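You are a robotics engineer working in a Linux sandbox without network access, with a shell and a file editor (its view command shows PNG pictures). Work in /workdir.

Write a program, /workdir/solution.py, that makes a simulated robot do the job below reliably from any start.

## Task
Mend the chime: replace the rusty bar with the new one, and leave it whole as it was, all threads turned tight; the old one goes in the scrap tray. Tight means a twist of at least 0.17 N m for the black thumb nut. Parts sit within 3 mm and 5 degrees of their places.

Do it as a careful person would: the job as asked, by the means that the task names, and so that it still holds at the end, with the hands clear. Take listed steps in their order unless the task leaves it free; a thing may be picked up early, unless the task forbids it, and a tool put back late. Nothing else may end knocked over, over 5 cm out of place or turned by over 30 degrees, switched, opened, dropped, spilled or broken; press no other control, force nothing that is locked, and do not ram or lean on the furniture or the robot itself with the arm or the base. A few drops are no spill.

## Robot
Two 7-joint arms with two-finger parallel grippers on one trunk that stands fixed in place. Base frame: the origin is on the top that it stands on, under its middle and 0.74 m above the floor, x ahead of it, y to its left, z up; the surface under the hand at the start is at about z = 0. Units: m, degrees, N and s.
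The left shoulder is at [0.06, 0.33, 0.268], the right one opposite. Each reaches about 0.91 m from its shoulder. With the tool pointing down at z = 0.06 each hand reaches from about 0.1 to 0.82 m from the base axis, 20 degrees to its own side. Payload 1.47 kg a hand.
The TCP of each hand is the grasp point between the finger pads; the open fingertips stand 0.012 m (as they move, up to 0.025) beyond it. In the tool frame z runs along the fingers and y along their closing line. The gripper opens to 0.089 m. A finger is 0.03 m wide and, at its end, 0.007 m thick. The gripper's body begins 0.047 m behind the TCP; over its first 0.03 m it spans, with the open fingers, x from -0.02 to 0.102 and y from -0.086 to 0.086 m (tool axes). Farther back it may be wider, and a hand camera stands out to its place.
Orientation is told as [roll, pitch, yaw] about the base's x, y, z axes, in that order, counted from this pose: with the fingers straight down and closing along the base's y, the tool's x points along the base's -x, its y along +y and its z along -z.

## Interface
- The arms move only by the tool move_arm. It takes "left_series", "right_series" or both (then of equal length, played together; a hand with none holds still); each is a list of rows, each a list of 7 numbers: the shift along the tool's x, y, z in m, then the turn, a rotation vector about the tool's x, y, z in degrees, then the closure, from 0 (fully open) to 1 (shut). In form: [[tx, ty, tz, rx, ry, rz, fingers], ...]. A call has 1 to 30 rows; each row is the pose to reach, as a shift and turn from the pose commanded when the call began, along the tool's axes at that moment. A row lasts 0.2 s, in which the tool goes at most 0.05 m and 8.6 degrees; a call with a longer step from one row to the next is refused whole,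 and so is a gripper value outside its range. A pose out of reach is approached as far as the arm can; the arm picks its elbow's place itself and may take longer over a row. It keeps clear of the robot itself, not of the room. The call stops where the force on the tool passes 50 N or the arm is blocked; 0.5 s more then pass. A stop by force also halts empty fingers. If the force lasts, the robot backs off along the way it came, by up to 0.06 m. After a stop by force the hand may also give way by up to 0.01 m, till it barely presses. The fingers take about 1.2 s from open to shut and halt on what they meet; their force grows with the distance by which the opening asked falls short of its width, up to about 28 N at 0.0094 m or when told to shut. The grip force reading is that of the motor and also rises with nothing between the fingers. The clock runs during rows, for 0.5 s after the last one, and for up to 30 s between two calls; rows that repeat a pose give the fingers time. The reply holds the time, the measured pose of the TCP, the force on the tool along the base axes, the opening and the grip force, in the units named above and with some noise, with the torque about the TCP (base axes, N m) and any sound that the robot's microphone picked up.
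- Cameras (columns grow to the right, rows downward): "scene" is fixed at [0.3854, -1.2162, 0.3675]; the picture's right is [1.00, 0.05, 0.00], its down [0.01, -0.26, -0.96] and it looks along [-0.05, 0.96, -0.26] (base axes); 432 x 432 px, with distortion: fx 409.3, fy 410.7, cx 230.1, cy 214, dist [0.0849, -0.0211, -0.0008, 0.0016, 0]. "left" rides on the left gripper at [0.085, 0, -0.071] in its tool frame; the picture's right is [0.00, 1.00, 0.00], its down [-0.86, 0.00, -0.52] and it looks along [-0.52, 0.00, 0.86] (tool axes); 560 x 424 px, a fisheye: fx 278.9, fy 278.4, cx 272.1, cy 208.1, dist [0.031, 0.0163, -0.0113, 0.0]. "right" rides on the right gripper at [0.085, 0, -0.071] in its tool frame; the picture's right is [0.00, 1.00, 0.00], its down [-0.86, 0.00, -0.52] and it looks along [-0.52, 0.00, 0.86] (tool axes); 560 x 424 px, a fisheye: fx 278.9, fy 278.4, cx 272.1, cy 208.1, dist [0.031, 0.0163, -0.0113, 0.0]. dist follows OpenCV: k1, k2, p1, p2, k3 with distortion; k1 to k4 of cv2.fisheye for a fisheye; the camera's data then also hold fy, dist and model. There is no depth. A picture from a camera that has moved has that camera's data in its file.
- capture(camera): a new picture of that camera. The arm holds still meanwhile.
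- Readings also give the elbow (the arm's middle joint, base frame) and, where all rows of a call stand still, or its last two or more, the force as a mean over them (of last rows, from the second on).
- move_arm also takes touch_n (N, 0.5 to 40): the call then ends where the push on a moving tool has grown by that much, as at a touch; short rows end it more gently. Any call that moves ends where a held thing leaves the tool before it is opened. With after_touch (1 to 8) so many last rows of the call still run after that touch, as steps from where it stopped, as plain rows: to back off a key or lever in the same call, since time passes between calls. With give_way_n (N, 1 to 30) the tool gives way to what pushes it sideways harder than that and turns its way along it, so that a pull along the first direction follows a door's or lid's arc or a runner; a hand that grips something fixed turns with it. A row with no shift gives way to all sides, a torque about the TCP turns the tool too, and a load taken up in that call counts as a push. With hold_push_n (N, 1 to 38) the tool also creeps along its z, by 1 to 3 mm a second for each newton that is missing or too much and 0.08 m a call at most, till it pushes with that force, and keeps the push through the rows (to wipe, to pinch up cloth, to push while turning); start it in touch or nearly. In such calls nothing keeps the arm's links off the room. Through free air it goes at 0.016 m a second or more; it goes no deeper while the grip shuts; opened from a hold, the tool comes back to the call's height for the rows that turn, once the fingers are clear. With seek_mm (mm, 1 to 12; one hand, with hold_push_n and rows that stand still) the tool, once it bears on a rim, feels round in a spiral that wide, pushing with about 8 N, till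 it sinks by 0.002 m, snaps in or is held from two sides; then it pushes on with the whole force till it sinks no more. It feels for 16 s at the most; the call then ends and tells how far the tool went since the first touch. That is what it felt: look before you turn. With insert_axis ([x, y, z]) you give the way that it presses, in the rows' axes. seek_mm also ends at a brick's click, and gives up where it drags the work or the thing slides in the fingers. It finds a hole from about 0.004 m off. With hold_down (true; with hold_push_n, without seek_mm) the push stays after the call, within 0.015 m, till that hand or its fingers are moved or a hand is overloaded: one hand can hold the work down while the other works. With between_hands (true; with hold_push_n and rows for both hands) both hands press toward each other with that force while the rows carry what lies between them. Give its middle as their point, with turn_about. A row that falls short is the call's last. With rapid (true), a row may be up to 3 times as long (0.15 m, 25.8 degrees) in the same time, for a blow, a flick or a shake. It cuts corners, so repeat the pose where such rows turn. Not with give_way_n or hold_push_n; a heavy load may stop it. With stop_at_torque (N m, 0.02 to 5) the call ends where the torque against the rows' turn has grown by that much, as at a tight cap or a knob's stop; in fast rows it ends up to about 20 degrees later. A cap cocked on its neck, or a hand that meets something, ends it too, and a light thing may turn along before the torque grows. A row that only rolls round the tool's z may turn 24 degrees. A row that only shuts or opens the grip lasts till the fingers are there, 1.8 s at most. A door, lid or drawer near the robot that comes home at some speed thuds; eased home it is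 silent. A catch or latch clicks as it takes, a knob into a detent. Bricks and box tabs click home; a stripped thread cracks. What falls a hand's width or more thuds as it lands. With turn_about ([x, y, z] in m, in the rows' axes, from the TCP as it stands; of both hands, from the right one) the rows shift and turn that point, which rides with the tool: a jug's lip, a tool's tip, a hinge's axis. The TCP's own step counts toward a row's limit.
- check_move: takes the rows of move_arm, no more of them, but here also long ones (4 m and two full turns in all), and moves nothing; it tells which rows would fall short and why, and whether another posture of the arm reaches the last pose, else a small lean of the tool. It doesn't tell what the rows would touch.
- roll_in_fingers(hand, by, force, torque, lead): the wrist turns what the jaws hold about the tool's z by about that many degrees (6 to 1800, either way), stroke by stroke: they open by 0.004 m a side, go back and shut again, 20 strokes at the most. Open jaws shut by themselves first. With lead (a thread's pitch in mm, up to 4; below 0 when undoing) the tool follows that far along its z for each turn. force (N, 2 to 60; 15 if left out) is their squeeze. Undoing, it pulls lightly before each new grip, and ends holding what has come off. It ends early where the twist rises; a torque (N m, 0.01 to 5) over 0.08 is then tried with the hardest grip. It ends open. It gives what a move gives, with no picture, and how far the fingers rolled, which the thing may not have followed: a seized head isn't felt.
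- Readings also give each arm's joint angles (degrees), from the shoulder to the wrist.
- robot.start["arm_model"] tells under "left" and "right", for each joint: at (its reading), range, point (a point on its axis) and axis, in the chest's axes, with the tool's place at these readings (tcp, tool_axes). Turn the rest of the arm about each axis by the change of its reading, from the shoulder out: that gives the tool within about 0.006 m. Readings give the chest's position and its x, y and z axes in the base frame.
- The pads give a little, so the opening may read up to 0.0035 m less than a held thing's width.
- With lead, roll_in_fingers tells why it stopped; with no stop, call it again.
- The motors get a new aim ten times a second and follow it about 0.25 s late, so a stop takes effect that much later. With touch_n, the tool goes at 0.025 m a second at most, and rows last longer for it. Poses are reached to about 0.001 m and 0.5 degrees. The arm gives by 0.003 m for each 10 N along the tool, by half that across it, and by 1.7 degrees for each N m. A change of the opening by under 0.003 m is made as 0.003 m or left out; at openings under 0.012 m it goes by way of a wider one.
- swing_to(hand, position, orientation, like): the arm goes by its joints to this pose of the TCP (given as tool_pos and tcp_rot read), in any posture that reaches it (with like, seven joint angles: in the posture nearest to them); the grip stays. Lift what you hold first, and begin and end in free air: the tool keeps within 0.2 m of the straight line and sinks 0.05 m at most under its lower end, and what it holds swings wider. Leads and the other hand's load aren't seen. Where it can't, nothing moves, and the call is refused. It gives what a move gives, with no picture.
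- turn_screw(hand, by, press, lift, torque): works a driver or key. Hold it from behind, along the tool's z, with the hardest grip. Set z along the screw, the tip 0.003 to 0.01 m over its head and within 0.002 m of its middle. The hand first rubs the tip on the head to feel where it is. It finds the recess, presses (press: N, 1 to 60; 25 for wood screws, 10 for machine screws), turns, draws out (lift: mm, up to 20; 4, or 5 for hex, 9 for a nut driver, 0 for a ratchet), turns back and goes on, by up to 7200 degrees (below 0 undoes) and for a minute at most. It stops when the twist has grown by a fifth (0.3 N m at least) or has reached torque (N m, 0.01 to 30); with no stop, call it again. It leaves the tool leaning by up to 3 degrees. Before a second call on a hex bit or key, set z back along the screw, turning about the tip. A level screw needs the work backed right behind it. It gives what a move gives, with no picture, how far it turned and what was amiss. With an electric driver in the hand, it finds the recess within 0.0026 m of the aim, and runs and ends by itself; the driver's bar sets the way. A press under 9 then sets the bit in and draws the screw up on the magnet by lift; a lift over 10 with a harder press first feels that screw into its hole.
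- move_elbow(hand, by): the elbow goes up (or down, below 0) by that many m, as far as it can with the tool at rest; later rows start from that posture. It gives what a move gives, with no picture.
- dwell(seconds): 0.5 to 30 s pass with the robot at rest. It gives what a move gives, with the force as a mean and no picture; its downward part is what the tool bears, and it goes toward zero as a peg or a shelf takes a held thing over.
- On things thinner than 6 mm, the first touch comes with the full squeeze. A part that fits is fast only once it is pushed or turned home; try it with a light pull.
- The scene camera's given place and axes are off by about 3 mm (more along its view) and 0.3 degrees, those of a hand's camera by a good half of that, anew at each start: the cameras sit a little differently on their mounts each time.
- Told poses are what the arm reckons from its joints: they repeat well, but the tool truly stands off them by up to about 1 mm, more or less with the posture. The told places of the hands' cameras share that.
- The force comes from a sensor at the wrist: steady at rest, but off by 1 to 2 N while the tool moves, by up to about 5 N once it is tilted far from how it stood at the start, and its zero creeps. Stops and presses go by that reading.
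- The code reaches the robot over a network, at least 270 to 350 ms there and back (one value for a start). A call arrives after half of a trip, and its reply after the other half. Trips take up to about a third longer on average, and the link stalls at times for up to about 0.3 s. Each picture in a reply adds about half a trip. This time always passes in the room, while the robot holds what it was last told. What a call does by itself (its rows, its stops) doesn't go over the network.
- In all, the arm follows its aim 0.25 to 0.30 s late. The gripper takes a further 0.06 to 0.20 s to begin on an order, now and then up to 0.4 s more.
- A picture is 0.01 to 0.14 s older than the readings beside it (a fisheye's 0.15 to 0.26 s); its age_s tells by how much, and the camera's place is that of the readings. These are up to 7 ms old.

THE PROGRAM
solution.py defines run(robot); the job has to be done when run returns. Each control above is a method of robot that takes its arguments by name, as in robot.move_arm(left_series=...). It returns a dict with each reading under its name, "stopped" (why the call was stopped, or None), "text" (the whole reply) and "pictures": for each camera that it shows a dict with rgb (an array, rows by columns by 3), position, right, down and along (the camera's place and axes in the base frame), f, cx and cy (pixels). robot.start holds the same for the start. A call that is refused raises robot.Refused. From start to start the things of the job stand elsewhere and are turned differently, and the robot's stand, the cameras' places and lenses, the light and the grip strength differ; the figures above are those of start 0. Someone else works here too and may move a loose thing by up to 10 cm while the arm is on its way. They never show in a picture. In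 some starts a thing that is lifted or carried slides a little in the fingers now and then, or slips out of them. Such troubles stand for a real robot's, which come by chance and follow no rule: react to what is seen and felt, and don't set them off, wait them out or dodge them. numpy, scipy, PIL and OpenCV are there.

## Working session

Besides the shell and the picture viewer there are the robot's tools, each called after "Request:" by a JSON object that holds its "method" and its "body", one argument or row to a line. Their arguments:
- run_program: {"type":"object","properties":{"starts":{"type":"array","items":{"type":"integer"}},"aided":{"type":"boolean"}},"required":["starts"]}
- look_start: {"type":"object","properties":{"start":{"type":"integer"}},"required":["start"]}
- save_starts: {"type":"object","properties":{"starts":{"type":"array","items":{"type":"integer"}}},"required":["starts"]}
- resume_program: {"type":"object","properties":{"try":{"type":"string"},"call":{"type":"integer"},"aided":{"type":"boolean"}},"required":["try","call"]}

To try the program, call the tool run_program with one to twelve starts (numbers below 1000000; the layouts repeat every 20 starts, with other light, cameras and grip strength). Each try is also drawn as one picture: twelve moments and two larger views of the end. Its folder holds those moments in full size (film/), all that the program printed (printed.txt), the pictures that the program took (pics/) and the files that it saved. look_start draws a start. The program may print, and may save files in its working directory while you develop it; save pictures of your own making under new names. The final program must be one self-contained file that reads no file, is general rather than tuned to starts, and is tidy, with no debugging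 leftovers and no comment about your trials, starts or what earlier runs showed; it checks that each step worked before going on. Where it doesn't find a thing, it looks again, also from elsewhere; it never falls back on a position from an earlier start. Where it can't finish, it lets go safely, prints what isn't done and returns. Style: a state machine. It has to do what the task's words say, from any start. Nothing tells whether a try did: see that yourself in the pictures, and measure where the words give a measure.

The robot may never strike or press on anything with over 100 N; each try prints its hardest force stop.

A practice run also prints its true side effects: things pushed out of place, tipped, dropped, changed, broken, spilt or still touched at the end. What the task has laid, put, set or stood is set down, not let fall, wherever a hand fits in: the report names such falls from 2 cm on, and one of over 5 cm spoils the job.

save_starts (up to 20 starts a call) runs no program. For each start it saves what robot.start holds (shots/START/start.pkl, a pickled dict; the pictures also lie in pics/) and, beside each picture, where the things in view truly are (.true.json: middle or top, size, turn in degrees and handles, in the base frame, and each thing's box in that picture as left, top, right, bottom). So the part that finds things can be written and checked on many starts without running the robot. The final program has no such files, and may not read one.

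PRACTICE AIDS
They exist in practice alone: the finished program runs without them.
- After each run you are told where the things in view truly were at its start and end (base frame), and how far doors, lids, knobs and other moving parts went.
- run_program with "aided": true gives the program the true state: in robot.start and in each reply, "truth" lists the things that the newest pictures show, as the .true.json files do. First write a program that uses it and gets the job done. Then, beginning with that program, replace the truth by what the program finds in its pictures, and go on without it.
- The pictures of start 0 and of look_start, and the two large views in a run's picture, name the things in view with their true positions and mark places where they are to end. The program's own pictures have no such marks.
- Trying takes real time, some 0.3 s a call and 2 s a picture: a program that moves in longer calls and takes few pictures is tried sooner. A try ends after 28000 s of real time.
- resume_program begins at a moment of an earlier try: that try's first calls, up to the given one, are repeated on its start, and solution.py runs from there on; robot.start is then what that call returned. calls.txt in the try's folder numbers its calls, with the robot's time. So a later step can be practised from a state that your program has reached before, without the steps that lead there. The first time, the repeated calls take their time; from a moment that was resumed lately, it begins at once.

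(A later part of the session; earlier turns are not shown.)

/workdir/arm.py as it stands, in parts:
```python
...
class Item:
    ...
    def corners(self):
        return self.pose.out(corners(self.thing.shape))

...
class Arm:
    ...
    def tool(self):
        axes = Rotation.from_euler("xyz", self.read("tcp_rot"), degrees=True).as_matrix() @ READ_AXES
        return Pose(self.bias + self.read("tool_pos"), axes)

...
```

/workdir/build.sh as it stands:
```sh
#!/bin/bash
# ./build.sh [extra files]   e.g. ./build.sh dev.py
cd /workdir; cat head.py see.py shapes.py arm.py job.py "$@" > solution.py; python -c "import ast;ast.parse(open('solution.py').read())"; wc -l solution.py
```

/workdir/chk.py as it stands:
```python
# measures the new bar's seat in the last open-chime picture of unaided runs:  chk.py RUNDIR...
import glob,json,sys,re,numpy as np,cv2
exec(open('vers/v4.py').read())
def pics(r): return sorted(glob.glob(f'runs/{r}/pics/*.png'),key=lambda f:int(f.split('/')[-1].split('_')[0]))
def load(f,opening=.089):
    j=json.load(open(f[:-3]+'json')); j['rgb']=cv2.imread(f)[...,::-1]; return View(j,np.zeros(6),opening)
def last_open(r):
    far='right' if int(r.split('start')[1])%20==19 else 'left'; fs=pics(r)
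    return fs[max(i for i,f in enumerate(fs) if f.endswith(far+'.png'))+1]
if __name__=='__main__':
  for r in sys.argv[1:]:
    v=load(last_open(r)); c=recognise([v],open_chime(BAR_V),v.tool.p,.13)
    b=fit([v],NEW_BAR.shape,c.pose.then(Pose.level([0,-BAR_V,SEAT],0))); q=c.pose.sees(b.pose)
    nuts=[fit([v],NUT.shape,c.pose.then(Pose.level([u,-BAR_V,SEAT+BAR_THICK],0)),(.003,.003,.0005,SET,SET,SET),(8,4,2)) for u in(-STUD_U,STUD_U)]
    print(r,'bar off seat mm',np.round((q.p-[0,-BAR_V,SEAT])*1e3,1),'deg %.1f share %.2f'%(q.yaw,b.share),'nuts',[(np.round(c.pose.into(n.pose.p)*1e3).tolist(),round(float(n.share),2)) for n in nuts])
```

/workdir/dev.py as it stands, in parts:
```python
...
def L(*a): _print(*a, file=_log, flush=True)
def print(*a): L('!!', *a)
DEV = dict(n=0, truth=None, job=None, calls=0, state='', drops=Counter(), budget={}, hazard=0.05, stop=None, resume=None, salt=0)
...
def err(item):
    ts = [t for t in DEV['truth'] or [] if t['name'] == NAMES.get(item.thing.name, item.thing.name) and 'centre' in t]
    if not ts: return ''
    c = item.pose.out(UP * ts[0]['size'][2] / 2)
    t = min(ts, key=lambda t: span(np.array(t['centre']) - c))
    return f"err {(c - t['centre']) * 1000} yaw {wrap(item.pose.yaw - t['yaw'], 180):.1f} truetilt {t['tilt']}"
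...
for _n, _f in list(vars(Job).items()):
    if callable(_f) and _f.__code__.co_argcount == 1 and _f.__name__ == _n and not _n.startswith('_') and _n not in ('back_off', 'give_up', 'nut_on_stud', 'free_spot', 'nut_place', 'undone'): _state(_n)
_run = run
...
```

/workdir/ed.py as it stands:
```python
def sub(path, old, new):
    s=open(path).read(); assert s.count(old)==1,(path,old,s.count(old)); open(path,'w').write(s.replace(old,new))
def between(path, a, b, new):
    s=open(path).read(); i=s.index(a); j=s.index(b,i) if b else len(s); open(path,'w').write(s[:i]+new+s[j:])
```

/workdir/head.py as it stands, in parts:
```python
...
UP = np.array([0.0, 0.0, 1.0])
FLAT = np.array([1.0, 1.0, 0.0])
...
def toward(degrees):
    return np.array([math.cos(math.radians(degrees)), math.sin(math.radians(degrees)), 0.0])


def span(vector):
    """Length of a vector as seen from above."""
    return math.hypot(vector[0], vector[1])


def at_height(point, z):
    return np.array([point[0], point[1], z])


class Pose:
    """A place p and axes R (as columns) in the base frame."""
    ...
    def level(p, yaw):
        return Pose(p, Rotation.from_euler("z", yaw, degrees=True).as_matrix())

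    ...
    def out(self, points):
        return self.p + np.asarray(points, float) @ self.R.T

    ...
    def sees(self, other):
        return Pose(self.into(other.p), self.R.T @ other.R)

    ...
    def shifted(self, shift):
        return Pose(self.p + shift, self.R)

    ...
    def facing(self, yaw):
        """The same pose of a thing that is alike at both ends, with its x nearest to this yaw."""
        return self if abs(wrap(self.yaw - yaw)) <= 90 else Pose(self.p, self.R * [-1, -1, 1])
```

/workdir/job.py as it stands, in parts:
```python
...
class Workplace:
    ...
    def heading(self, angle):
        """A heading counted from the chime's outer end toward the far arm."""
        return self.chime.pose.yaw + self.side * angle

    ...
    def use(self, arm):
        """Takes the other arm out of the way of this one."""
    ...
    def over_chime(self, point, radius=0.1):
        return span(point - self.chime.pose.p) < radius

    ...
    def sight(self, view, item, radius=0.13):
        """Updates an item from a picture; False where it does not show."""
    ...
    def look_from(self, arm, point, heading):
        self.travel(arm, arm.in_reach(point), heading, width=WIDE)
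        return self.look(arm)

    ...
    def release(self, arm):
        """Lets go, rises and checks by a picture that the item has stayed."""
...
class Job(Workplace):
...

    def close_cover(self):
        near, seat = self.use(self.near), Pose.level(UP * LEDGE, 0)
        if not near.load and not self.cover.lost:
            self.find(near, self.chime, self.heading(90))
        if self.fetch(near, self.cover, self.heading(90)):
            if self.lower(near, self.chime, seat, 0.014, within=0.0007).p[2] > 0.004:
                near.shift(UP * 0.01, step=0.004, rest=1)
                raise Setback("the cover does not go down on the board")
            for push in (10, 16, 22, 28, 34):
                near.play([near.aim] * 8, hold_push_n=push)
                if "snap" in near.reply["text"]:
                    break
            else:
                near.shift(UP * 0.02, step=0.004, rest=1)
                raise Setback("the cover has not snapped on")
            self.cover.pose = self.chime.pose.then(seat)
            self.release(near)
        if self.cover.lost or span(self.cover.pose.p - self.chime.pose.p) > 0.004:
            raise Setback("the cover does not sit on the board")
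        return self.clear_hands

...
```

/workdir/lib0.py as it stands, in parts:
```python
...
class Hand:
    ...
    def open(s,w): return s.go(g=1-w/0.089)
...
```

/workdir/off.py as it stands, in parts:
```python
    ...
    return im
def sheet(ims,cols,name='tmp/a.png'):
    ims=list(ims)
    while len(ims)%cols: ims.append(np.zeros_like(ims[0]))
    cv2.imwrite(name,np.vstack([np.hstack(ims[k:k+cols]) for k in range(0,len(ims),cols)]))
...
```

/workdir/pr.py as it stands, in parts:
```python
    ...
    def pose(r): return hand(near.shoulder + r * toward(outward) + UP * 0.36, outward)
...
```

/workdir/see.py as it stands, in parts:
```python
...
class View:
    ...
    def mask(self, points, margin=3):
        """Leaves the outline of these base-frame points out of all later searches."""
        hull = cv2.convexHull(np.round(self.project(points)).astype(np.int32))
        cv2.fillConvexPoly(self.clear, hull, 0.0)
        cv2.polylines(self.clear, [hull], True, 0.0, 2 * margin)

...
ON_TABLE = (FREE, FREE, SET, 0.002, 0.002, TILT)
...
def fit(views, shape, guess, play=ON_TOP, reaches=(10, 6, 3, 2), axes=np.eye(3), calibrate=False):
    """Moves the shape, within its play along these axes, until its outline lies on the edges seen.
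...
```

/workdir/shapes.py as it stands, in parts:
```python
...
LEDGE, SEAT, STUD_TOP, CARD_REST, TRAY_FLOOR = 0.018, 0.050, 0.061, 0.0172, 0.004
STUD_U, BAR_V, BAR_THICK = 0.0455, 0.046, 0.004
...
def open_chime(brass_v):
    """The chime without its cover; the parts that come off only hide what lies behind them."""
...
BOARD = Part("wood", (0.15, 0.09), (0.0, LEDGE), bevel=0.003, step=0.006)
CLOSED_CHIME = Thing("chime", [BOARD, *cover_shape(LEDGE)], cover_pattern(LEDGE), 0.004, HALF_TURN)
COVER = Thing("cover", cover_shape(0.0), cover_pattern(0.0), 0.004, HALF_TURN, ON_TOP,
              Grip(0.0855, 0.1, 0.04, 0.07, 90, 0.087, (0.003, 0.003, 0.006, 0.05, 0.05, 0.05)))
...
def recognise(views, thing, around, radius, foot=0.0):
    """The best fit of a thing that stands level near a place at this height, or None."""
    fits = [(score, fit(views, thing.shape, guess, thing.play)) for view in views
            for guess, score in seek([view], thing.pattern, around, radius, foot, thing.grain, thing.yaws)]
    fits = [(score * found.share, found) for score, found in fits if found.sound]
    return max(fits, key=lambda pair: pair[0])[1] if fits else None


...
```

```bash
cd /workdir && python - <<'EOF'
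from chk import *
r='040_start107'; fs=pics(r); k=fs.index(last_open(r))
print([f.split('/')[-1][:-4] for f in fs[k:k+16]])
t=[]
truth=Pose.level([.231,-.193,0],-45)
for f in fs[k:k+12]:
    v=load(f,.04); n=f.split('/')[-1][:-4]
    a=fit([v],open_chime(BAR_V).shape,truth); b=fit([v],COVER.shape,truth.shifted(UP*LEDGE)); c=fit([v],CLOSED_CHIME.shape,truth)
    print(n,np.round(v.tool.p,3),'open',np.round(a.pose.p*1e3,1),'%.2f'%a.share,'cover',np.round(b.pose.p*1e3,1),'%.2f'%b.share,'closed',np.round(c.pose.p*1e3,1),'%.2f'%c.share)
    im=cv2.resize(cv2.imread(f),None,fx=.6,fy=.6); cv2.putText(im,n,(50,20),0,.6,(0,255,255),2); t.append(im)
cv2.imwrite('tmp/a.png',np.vstack([np.hstack(t[i:i+4]) for i in (0,4,8)]))
EOF
```

```text
['449_right', '453_right', '456_right', '460_right', '462_right', '465_right', '468_right', '470_right', '474_right', '477_right', '480_right', '488_right', '498_right', '501_right', '504_right', '506_right']
449_right [ 0.227 -0.197  0.174] open [ 227.6 -194.6    0.8] 0.81 cover [ 232.  -189.1   18. ] 0.08 closed [ 227.7 -194.3    0.6] 0.25
453_right [ 0.43  -0.698  0.175] open [ 231. -193.    0.] 0.00 cover [ 231. -193.   18.] 0.00 closed [ 231. -193.    0.] 0.00
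456_right [ 0.429 -0.698  0.126] open [ 231. -193.    0.] 0.00 cover [ 231. -193.   18.] 0.00 closed [ 231. -193.    0.] 0.00
460_right [ 0.43  -0.698  0.086] open [ 231. -193.    0.] 0.00 cover [ 231. -193.   18.] 0.00 closed [ 231. -193.    0.] 0.00
462_right [ 0.43  -0.698  0.086] open [ 231. -193.    0.] 0.00 cover [ 231. -193.   18.] 0.00 closed [ 231. -193.    0.] 0.00
465_right [ 0.43  -0.698  0.128] open [ 231. -193.    0.] 0.00 cover [ 231. -193.   18.] 0.00 closed [ 231. -193.    0.] 0.00
468_right [ 0.368 -0.381  0.174] open [ 2.264e+02 -1.926e+02  2.000e-01] 0.47 cover [ 221.7 -197.7   18. ] 0.10 closed [ 227.7 -193.7   -0. ] 0.16
470_right [ 0.228 -0.197  0.172] open [ 2.347e+02 -2.025e+02  1.000e-01] 0.28 cover [ 228.5 -202.7   18.3] 0.22 closed [ 232.3 -199.1    0.3] 0.18
474_right [ 0.228 -0.197  0.118] open [ 2.296e+02 -1.938e+02  2.000e-01] 0.20 cover [ 228.3 -198.8   17.7] 0.23 closed [ 230.2 -197.2   -0. ] 0.19
477_right [ 0.229 -0.195  0.118] open [ 230.3 -192.4    0. ] 0.19 cover [ 229.1 -197.5   17.5] 0.21 closed [ 229.6 -196.6    0.3] 0.24
480_right [ 0.229 -0.196  0.105] open [ 2.308e+02 -1.917e+02  2.000e-01] 0.15 cover [ 227.6 -194.6   19.8] 0.91 closed [ 227.6 -194.6    1.8] 0.91
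488_right [ 0.23  -0.195  0.14 ] open [ 234.2 -194.9    0. ] 0.18 cover [ 230.3 -191.3   18.9] 0.90 closed [ 230.3 -191.2    0.9] 0.90
```

View /workdir/tmp/a.png

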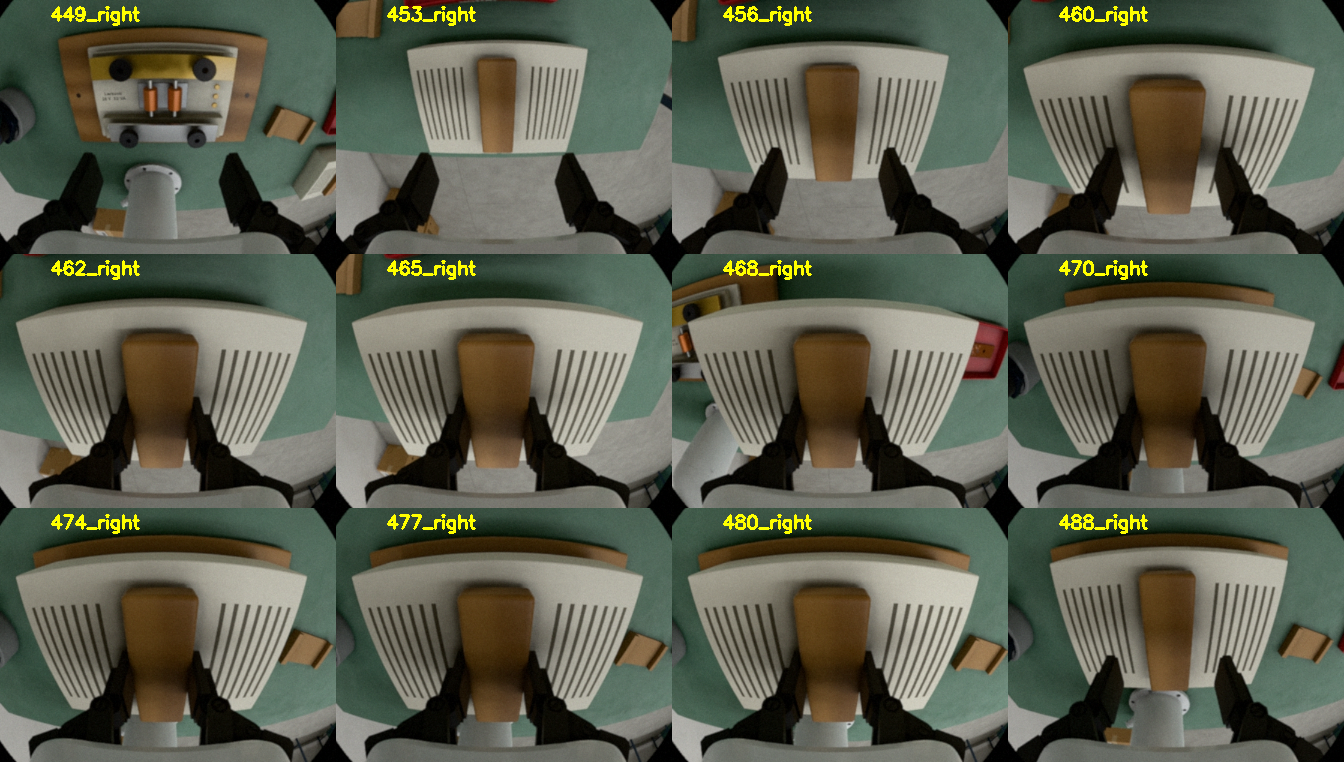

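```bash
cd /workdir && python - <<'EOF'
from chk import *
np.set_printoptions(suppress=True,precision=1)
def test(f,opening,guess):
    v=load(f,opening); b=fit([v],COVER.shape,guess.shifted(UP*LEDGE)); v.mask(b.pose.out(corners(COVER.shape)))
    a=fit([v],open_chime(BAR_V).shape,guess); q=a.pose.sees(b.pose)
    print(f.split('/')[1][4:],f.split('/')[-1][:-4],'z %.3f'%v.tool.p[2],'cover %.2f board %.2f n %d doubt %.4f'%(b.share,a.share,a.matched,a.doubt),'miss',(q.p-UP*LEDGE)*1e3,'%.1f deg'%q.yaw)
fs=pics('040_start107'); k=fs.index(last_open('040_start107'))
for f in fs[k+11:k+16]: test(f,.07 if '488' in f else .089,Pose.level([.2276,-.1946,0],-45))
for r in sorted(glob.glob('runs/039_*')+glob.glob('runs/040_*')):
    r=r.split('/')[1]
    if r.endswith('107'): continue
    v=load(last_open(r)); c=recognise([v],open_chime(BAR_V),v.tool.p,.13)
    test(pics(r)[-1],.07,Pose.level(c.pose.p*FLAT,c.pose.yaw))
# the closed chime at the start of each run, from z = .19: the same view as a check from above would have
print()
for r in sorted(glob.glob('runs/039_*')+glob.glob('runs/040_*')):
    r=r.split('/')[1]; f=pics(r)[5]; v=load(f); c=recognise([v],CLOSED_CHIME,v.tool.p,.13)
    test(f,.089,Pose.level(c.pose.p*FLAT+[.003,.003,0],c.pose.yaw))
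EOF
```

```text
start107 488_right z 0.140 cover 0.94 board 0.71 n 50 doubt 0.0009 miss [ 1.2 -0.3  0.9] 0.3 deg
start107 498_right z 0.177 cover 0.98 board 1.00 n 104 doubt 0.0003 miss [ 0.4 -0.4  0.3] 0.3 deg
start107 501_right z 0.282 cover 0.99 board 0.98 n 106 doubt 0.0003 miss [ 0.2 -0.7  0.4] 0.3 deg
start107 504_right z 0.282 cover 0.99 board 0.96 n 97 doubt 0.0002 miss [ 0.2 -0.6  0.6] 0.4 deg
start107 506_right z 0.282 cover 0.98 board 1.00 n 101 doubt 0.0002 miss [ 0.1 -0.6  0.5] 0.4 deg
start110 477_right z 0.143 cover 0.95 board 0.64 n 50 doubt 0.0010 miss [ 0.3 -0.2  0.3] 0.2 deg
start111 685_right z 0.143 cover 0.94 board 0.70 n 52 doubt 0.0006 miss [ 0.2 -0.2 -0.3] -0.2 deg
start112 512_right z 0.146 cover 0.97 board 0.58 n 49 doubt 0.0008 miss [-0.  -0.2  0.2] 0.2 deg
start113 468_right z 0.140 cover 0.95 board 0.82 n 50 doubt 0.0008 miss [ 0.2 -0.2  0.1] -0.3 deg
start114 479_right z 0.140 cover 0.93 board 0.78 n 50 doubt 0.0009 miss [ 1.2 -0.1  0.8] 0.3 deg
start115 490_right z 0.142 cover 0.93 board 0.70 n 48 doubt 0.0011 miss [-1.  -0.2  1.8] 0.2 deg
start116 492_right z 0.147 cover 0.94 board 0.52 n 51 doubt 0.0007 miss [-0.1 -0.2 -0.4] -0.1 deg
start117 484_right z 0.143 cover 0.94 board 0.69 n 48 doubt 0.0011 miss [-2.  -0.3  2.1] -0.0 deg
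start118 476_right z 0.143 cover 0.92 board 0.53 n 50 doubt 0.0009 miss [-0.2 -0.2 -0.9] -0.2 deg
start119 458_left z 0.142 cover 0.98 board 0.70 n 50 doubt 0.0008 miss [-0.3 -0.1  0. ] -0.3 deg
start100 494_right z 0.144 cover 0.93 board 0.76 n 51 doubt 0.0006 miss [ 0.  -0.1  0.2] 0.1 deg
start101 462_right z 0.144 cover 0.96 board 0.53 n 49 doubt 0.0011 miss [-2.8  0.1 -3.6] -0.1 deg
start102 469_right z 0.144 cover 0.94 board 0.64 n 51 doubt 0.0007 miss [ 0.3 -0.2 -0.1] 0.3 deg
start103 495_right z 0.141 cover 0.95 board 0.78 n 50 doubt 0.0011 miss [ 0.  -0.2  0.5] -0.0 deg
start104 594_right z 0.149 cover 0.97 board 0.50 n 51 doubt 0.0006 miss [-0.  -0.1 -0.2] -0.1 deg
start105 469_right z 0.145 cover 0.94 board 0.63 n 48 doubt 0.0012 miss [-0.1 -0.2  0.5] 0.2 deg
start106 458_right z 0.142 cover 0.94 board 0.69 n 49 doubt 0.0009 miss [ 2.3 -0.3  2.6] -0.0 deg
start108 491_right z 0.145 cover 0.95 board 0.61 n 49 doubt 0.0013 miss [-0.  -0.2  0.3] -0.2 deg
start109 465_right z 0.149 cover 0.97 board 0.53 n 49 doubt 0.0010 miss [ 0.6 -0.2  0.3] -0.1 deg
start116 517_right z 0.147 cover 0.96 board 0.58 n 51 doubt 0.0006 miss [-0.1 -0.3 -0.5] 0.3 deg

start110 014_right z 0.190 cover 0.99 board 0.99 n 79 doubt 0.0003 miss [-0.1  0.1  0.4] 0.0 deg
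start111 013_right z 0.189 cover 0.97 board 0.99 n 79 doubt 0.0003 miss [-0.4  0.2 -0.1] 0.0 deg
start112 013_right z 0.190 cover 0.98 board 0.99 n 79 doubt 0.0003 miss [-0.   0.1  0.2] 0.0 deg
start113 014_right z 0.190 cover 0.97 board 0.56 n 64 doubt 0.0003 miss [-0.2  4.3  0.2] 0.0 deg
start114 014_right z 0.189 cover 0.99 board 0.99 n 79 doubt 0.0003 miss [-0.1  0.1  0.9] 0.1 deg
start115 014_right z 0.190 cover 1.00 board 0.53 n 60 doubt 0.0003 miss [0.5 4.3 1.9] -0.0 deg
start116 013_right z 0.190 cover 0.99 board 0.55 n 63 doubt 0.0003 miss [-0.   4.4 -0.3] 0.0 deg
start117 013_right z 0.190 cover 0.99 board 0.55 n 65 doubt 0.0003 miss [1.  4.3 2.2] 0.0 deg
start118 013_right z 0.189 cover 0.98 board 0.55 n 63 doubt 0.0003 miss [-0.2  4.4 -0.8] -0.0 deg
start119 014_left z 0.190 cover 0.99 board 1.00 n 80 doubt 0.0003 miss [-0.4 -0.1  0.2] -0.0 deg
start100 013_right z 0.190 cover 0.98 board 0.55 n 62 doubt 0.0003 miss [-0.1  4.3  0.3] 0.0 deg
start101 014_right z 0.190 cover 0.98 board 0.53 n 59 doubt 0.0003 miss [-2.1  4.4 -3.4] 0.1 deg
start102 014_right z 0.190 cover 0.98 board 0.99 n 79 doubt 0.0003 miss [-0.4  0.1 -0.1] 0.0 deg
start103 013_right z 0.189 cover 0.99 board 0.55 n 63 doubt 0.0003 miss [0.2 4.3 0.8] -0.0 deg
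start104 014_right z 0.190 cover 0.95 board 0.55 n 63 doubt 0.0003 miss [-0.1  4.4 -0.2] -0.0 deg
start105 013_right z 0.189 cover 0.99 board 0.54 n 62 doubt 0.0003 miss [-0.5  4.3  0.6] 0.1 deg
start106 014_right z 0.189 cover 0.98 board 0.54 n 63 doubt 0.0003 miss [1.  4.3 2.6] -0.0 deg
start107 014_right z 0.189 cover 0.95 board 0.96 n 77 doubt 0.0003 miss [0.1 0.2 0.9] 0.1 deg
start108 014_right z 0.189 cover 0.99 board 0.56 n 64 doubt 0.0003 miss [0.1 4.3 0.2] -0.0 deg
start109 014_right z 0.190 cover 0.97 board 0.99 n 79 doubt 0.0003 miss [-0.4  0.1  0.3] 0.1 deg
start116 013_right z 0.190 cover 0.98 board 0.55 n 62 doubt 0.0003 miss [-0.1  4.3 -0.3] -0.0 deg
```

```bash
cd /workdir && cat > e10.py <<'EOF'
from ed import *
sub('job.py', '''    def close_cover(self):
        near, seat = self.use(self.near), Pose.level(UP * LEDGE, 0)
        if not near.load and not self.cover.lost:
''', '''    def cover_sits(self):
        """Measures the cover and the board in one picture, since a push may shift both."""
        view = self.look_from(self.near, at_height(self.chime.pose.p, 0.26), self.heading(90))
        self.cover.lost = not self.sight(view, self.cover)
        view.mask(self.cover.corners)
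        board = fit([view], [BOARD], Pose.level(self.cover.pose.p * FLAT, self.cover.pose.yaw), ON_TABLE)
        if self.cover.lost or not board.sound:
            return False
        self.chime.pose, miss = board.pose.facing(self.chime.pose.yaw), board.pose.sees(self.cover.pose)
        return span(miss.p) < 0.003 and abs(miss.yaw) < 3

    def close_cover(self):
        near, seat = self.use(self.near), Pose.level(UP * LEDGE, 0)
        if not (near.load or self.cover.lost or self.over_chime(self.cover.pose.p, 0.2)):
''')
sub('job.py', '''        if self.cover.lost or span(self.cover.pose.p - self.chime.pose.p) > 0.004:
            raise''', '''        if not self.cover_sits():
            raise''')
sub('dev.py', "'nut_place', 'undone')", "'nut_place', 'undone', 'cover_sits')")
EOF
python e10.py && cat > c3.py <<'EOF'
# short job: cover off and on again; the first check is forced to fail, the board's place goes stale at each release
def SETUP(job):
    job.undo_nut = lambda: job.close_cover
    n = [0]; sits, release = job.cover_sits, job.release
    def stale(arm):
        if DEV['state'] == 'close_cover':
            d = 0.006 * toward(DEV['rng'].uniform(0, 360)); job.chime.pose = job.chime.pose.shifted(d); job.cover.pose = job.cover.pose.shifted(d)
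        return release(arm)
    def check():
        r = sits(); n[0] += 1; q = job.chime.pose.sees(job.cover.pose)
        L('!! SITS', r, 'share', DEV['fits'][-1], 'miss', q.p * 1000, err(job.chime)); return r and n[0] > 1
    job.cover_sits, job.release = check, stale
EOF
./build.sh dev.py c3.py
```

```text
1489 solution.py
```

Request:
{"method": "run_program", "body": {
  "starts": [107,114,116,119],
  "aided": true
}}

```text
start 107: the program ran to its end; ended at 305 s after 172 calls; force stops 0; side effects: none; picture: runs/041_start107/film.png
truly, at the start (base frame, m): new bar middle [0.365, -0.427, 0.019], turned -59.0 degrees; chime cover middle [0.226, -0.198, 0.057], turned -45.0 degrees; scrap tray top [0.544, -0.552, 0.004], turned -45.0 degrees; card rest middle [0.365, -0.427, 0.009], turned -59.0 degrees; leaflet middle [0.593, -0.136, 0.133], turned -49.0 degrees; scrap tray middle [0.544, -0.552, 0.013], turned -45.0 degrees; door chime base middle [0.226, -0.198, 0.03], turned -45.0 degrees
truly, at the end (base frame, m): brass tone bar middle [0.26, -0.163, 0.052], turned -45.0 degrees; new bar middle [0.365, -0.427, 0.019], turned -59.0 degrees; black thumb nut middle [0.163, -0.196, 0.062], turned -45.0 degrees; black thumb nut middle [0.227, -0.26, 0.062], turned -45.0 degrees; black thumb nut middle [0.228, -0.131, 0.062], turned -45.0 degrees; black thumb nut middle [0.292, -0.195, 0.062], turned -45.0 degrees; chime cover middle [0.227, -0.195, 0.057], turned -45.0 degrees; rusty bar middle [0.195, -0.228, 0.052], turned -45.0 degrees; scrap tray top [0.544, -0.552, 0.004], turned -45.0 degrees; card rest middle [0.365, -0.427, 0.009], turned -59.0 degrees; door chime base middle [0.227, -0.195, 0.03], turned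 -45.0 degrees; leaflet middle [0.593, -0.136, 0.133], turned -49.0 degrees; scrap tray middle [0.544, -0.552, 0.013], turned -45.0 degrees

start 114: the program ran to its end; ended at 312 s after 174 calls; force stops 0; side effects: none; picture: runs/041_start114/film.png
truly, at the start (base frame, m): new bar middle [0.421, -0.334, 0.019], turned -26.0 degrees; chime cover middle [0.191, -0.163, 0.057], turned -45.0 degrees; scrap tray top [0.509, -0.516, 0.004], turned -45.0 degrees; leaflet middle [0.472, -0.076, 0.133], turned -37.0 degrees; scrap tray middle [0.509, -0.516, 0.013], turned -45.0 degrees; card rest middle [0.421, -0.334, 0.009], turned -26.0 degrees; door chime base middle [0.191, -0.163, 0.03], turned -45.0 degrees
truly, at the end (base frame, m): brass tone bar middle [0.224, -0.128, 0.052], turned -45.0 degrees; new bar middle [0.421, -0.334, 0.019], turned -26.0 degrees; black thumb nut middle [0.127, -0.161, 0.062], turned -45.0 degrees; black thumb nut middle [0.191, -0.225, 0.062], turned -45.0 degrees; black thumb nut middle [0.193, -0.096, 0.062], turned -45.0 degrees; black thumb nut middle [0.256, -0.16, 0.062], turned -45.0 degrees; chime cover middle [0.192, -0.161, 0.057], turned -45.0 degrees; rusty bar middle [0.159, -0.193, 0.052], turned -45.0 degrees; scrap tray top [0.509, -0.516, 0.004], turned -45.0 degrees; card rest middle [0.421, -0.334, 0.009], turned -26.0 degrees; leaflet middle [0.472, -0.076, 0.133], turned -37.0 degrees; door chime base middle [0.192, -0.161, 0.03], turned -45.0 degrees; scrap tray middle [0.509, -0.516, 0.013], turned -45.0 degrees

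start 116: the program ran to its end; ended at 403 s after 240 calls; force stops 0; side effects: none; picture: runs/041_start116/film.png
truly, at the start (base frame, m): new bar middle [0.428, -0.346, 0.019], turned -38.0 degrees; chime cover middle [0.262, -0.163, 0.057], turned -45.0 degrees; scrap tray top [0.58, -0.516, 0.004], turned -45.0 degrees; leaflet middle [0.573, -0.095, 0.133], turned -28.0 degrees; door chime base middle [0.262, -0.163, 0.03], turned -45.0 degrees; card rest middle [0.428, -0.346, 0.009], turned -38.0 degrees; scrap tray middle [0.58, -0.516, 0.013], turned -45.0 degrees
truly, at the end (base frame, m): brass tone bar middle [0.295, -0.129, 0.052], turned -45.0 degrees; new bar middle [0.428, -0.346, 0.019], turned -38.0 degrees; black thumb nut middle [0.198, -0.162, 0.062], turned -45.0 degrees; black thumb nut middle [0.262, -0.226, 0.062], turned -45.0 degrees; black thumb nut middle [0.263, -0.097, 0.062], turned -45.0 degrees; black thumb nut middle [0.327, -0.161, 0.062], turned -45.0 degrees; chime cover middle [0.262, -0.162, 0.057], turned -45.0 degrees; rusty bar middle [0.23, -0.194, 0.052], turned -45.0 degrees; scrap tray top [0.58, -0.516, 0.004], turned -45.0 degrees; card rest middle [0.428, -0.346, 0.009], turned -38.0 degrees; leaflet middle [0.573, -0.095, 0.133], turned -28.0 degrees; door chime base middle [0.262, -0.162, 0.03], turned -45.0 degrees; scrap tray middle [0.58, -0.516, 0.013], turned -45.0 degrees

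start 119: the program ran to its end; ended at 298 s after 177 calls; force stops 0; side effects: none; picture: runs/041_start119/film.png
truly, at the start (base frame, m): new bar middle [0.478, 0.315, 0.019], turned 33.0 degrees; chime cover middle [0.233, 0.191, 0.057], turned 45.0 degrees; scrap tray top [0.587, 0.509, 0.004], turned 45.0 degrees; leaflet middle [0.285, 0.604, 0.133], turned 36.0 degrees; scrap tray middle [0.587, 0.509, 0.013], turned 45.0 degrees; card rest middle [0.478, 0.315, 0.009], turned 33.0 degrees; door chime base middle [0.233, 0.191, 0.03], turned 45.0 degrees
truly, at the end (base frame, m): new bar middle [0.478, 0.315, 0.019], turned 33.0 degrees; chime cover middle [0.236, 0.189, 0.057], turned 45.0 degrees; scrap tray top [0.587, 0.509, 0.004], turned 45.0 degrees; card rest middle [0.478, 0.315, 0.009], turned 33.0 degrees; leaflet middle [0.285, 0.604, 0.133], turned 36.0 degrees; door chime base middle [0.236, 0.189, 0.03], turned 45.0 degrees; scrap tray middle [0.587, 0.509, 0.013], turned 45.0 degrees
```

```bash
cd /workdir; for f in runs/041_*/log.txt; do echo "-- $f"; grep -E '^!!|Error|Traceback|pop|snap|out of reach|== close' $f | sed -E 's/F \[.*J \[[^]]*\]//; s/ +/ /g' | cut -c1-150; done
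```

```text
-- runs/041_start107/log.txt
 * 26 r 49.0 [259.5 -30.3 199.9] {'by': 0.2} right hand out of reach, approached as far as the arm can: row 1
 * 50 l 86.0 [ -0.1 -0.8 111.6] heard: pop
== close_cover call 98
 * 138 r 249.9 [ -1.5 1.7 103.3] {'hold_push_n': 28} heard: snap
!! SITS True share 0.99 miss [ 0.1 -0.5 17.5] err [0.1 0.6 0.5] yaw 0.0 truetilt 0
!! undoing the thumb nuts: the cover does not sit on the board
== close_cover call 145
!! SITS True share 0.94 miss [ 0.2 -0.4 17.9] err [ 0.7 -0.2 0.5] yaw 0.0 truetilt 0
!! The chime is mended.
-- runs/041_start114/log.txt
 * 26 r 48.7 [260.1 -31.3 199.9] {'by': 0.2} right hand out of reach, approached as far as the arm can: row 1
 * 50 l 86.3 [ -0.6 -0.4 113.0] heard: pop
== close_cover call 98
 * 141 r 256.5 [ -0.4 3.3 103.1] {'hold_push_n': 34} heard: snap
!! SITS True share 0.99 miss [ 0.1 -0.2 17.7] err [0.6 0.6 0.5] yaw -0.2 truetilt 0
!! undoing the thumb nuts: the cover does not sit on the board
== close_cover call 148
!! SITS True share 0.99 miss [ 0.2 -0.1 17.6] err [0.3 1.3 0.5] yaw -0.2 truetilt 0
!! The chime is mended.
-- runs/041_start116/log.txt
 * 25 r 48.1 [261.0 -30.8 200.4] {'by': 0.2} right hand out of reach, approached as far as the arm can: row 1
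 * 49 l 85.0 [ -0.0 0.3 111.7] heard: pop
== close_cover call 98
!! undoing the thumb nuts: the cover slipped from the fingers
== close_cover call 125
!! undoing the thumb nuts: the cover is no longer where it was
== close_cover call 147
!! undoing the thumb nuts: the cover is not where it was left
== close_cover call 159
 * 206 r 350.4 [ 0.1 -0.6 104.3] {'hold_push_n': 22} heard: snap
!! SITS True share 0.98 miss [ 0.0 0.0 18.0] err [-0.1 0.7 0.5] yaw -0.1 truetilt 0
!! undoing the thumb nuts: the cover does not sit on the board
== close_cover call 213
!! SITS True share 0.99 miss [-0.0 -0.1 17.9] err [0.1 0.8 0.5] yaw -0.1 truetilt 0
!! The chime is mended.
-- runs/041_start119/log.txt
 * 26 l 46.6 [258.8 29.6 200.2] {'by': 0.2} left hand out of reach, approached as far as the arm can: row 1
 * 49 r 82.6 [ -0.2 0.2 109.8] heard: pop
== close_cover call 101
 * 143 l 245.4 [ -0.1 -1.7 103.1] {'hold_push_n': 28} heard: snap
!! SITS True share 1.0 miss [-0.2 -0.1 17.9] err [-0.3 0.6 0.5] yaw -0.1 truetilt 0
!! undoing the thumb nuts: the cover does not sit on the board
== close_cover call 150
!! SITS True share 0.99 miss [-0.2 -0.3 18.2] err [-0.3 1.1 0.5] yaw -0.1 truetilt 0
!! The chime is mended.
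```

```bash
cd /workdir && echo "snap pushes:" && grep -h "heard: snap" runs/0[23]*/log.txt runs/041*/log.txt 2>/dev/null | grep -o "hold_push_n': [0-9]*" | sort | uniq -c; echo "not snapped: $(cat runs/*/log.txt runs/*/printed.txt 2>/dev/null | grep -c 'has not snapped')"; python - <<'EOF'
import sys; sys.path.insert(0,'/workdir')
from ed import *
sub('job.py','for push in (10, 16, 22, 28, 34):','for push in (10, 16, 22, 28, 34, 38):')
EOF
./build.sh && cp solution.py vers/v6.py && diff vers/v5.py vers/v6.py; grep -c "DEV\|pickle\|open(" solution.py
```

```text
snap pushes:
     21 hold_push_n': 22
     11 hold_push_n': 28
      2 hold_push_n': 34
not snapped: 0
1368 solution.py
1290a1291,1301
>     def cover_sits(self):
>         """Measures the cover and the board in one picture, since a push may shift both."""
>         view = self.look_from(self.near, at_height(self.chime.pose.p, 0.26), self.heading(90))
>         self.cover.lost = not self.sight(view, self.cover)
>         view.mask(self.cover.corners)
>         board = fit([view], [BOARD], Pose.level(self.cover.pose.p * FLAT, self.cover.pose.yaw), ON_TABLE)
>         if self.cover.lost or not board.sound:
>             return False
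>         self.chime.pose, miss = board.pose.facing(self.chime.pose.yaw), board.pose.sees(self.cover.pose)
>         return span(miss.p) < 0.003 and abs(miss.yaw) < 3
> 
1293c1304
<         if not near.load and not self.cover.lost:
---
>         if not (near.load or self.cover.lost or self.over_chime(self.cover.pose.p, 0.2)):
1299c1310
<             for push in (10, 16, 22, 28, 34):
---
>             for push in (10, 16, 22, 28, 34, 38):
1308c1319
<         if self.cover.lost or span(self.cover.pose.p - self.chime.pose.p) > 0.004:
---
>         if not self.cover_sits():
0
```

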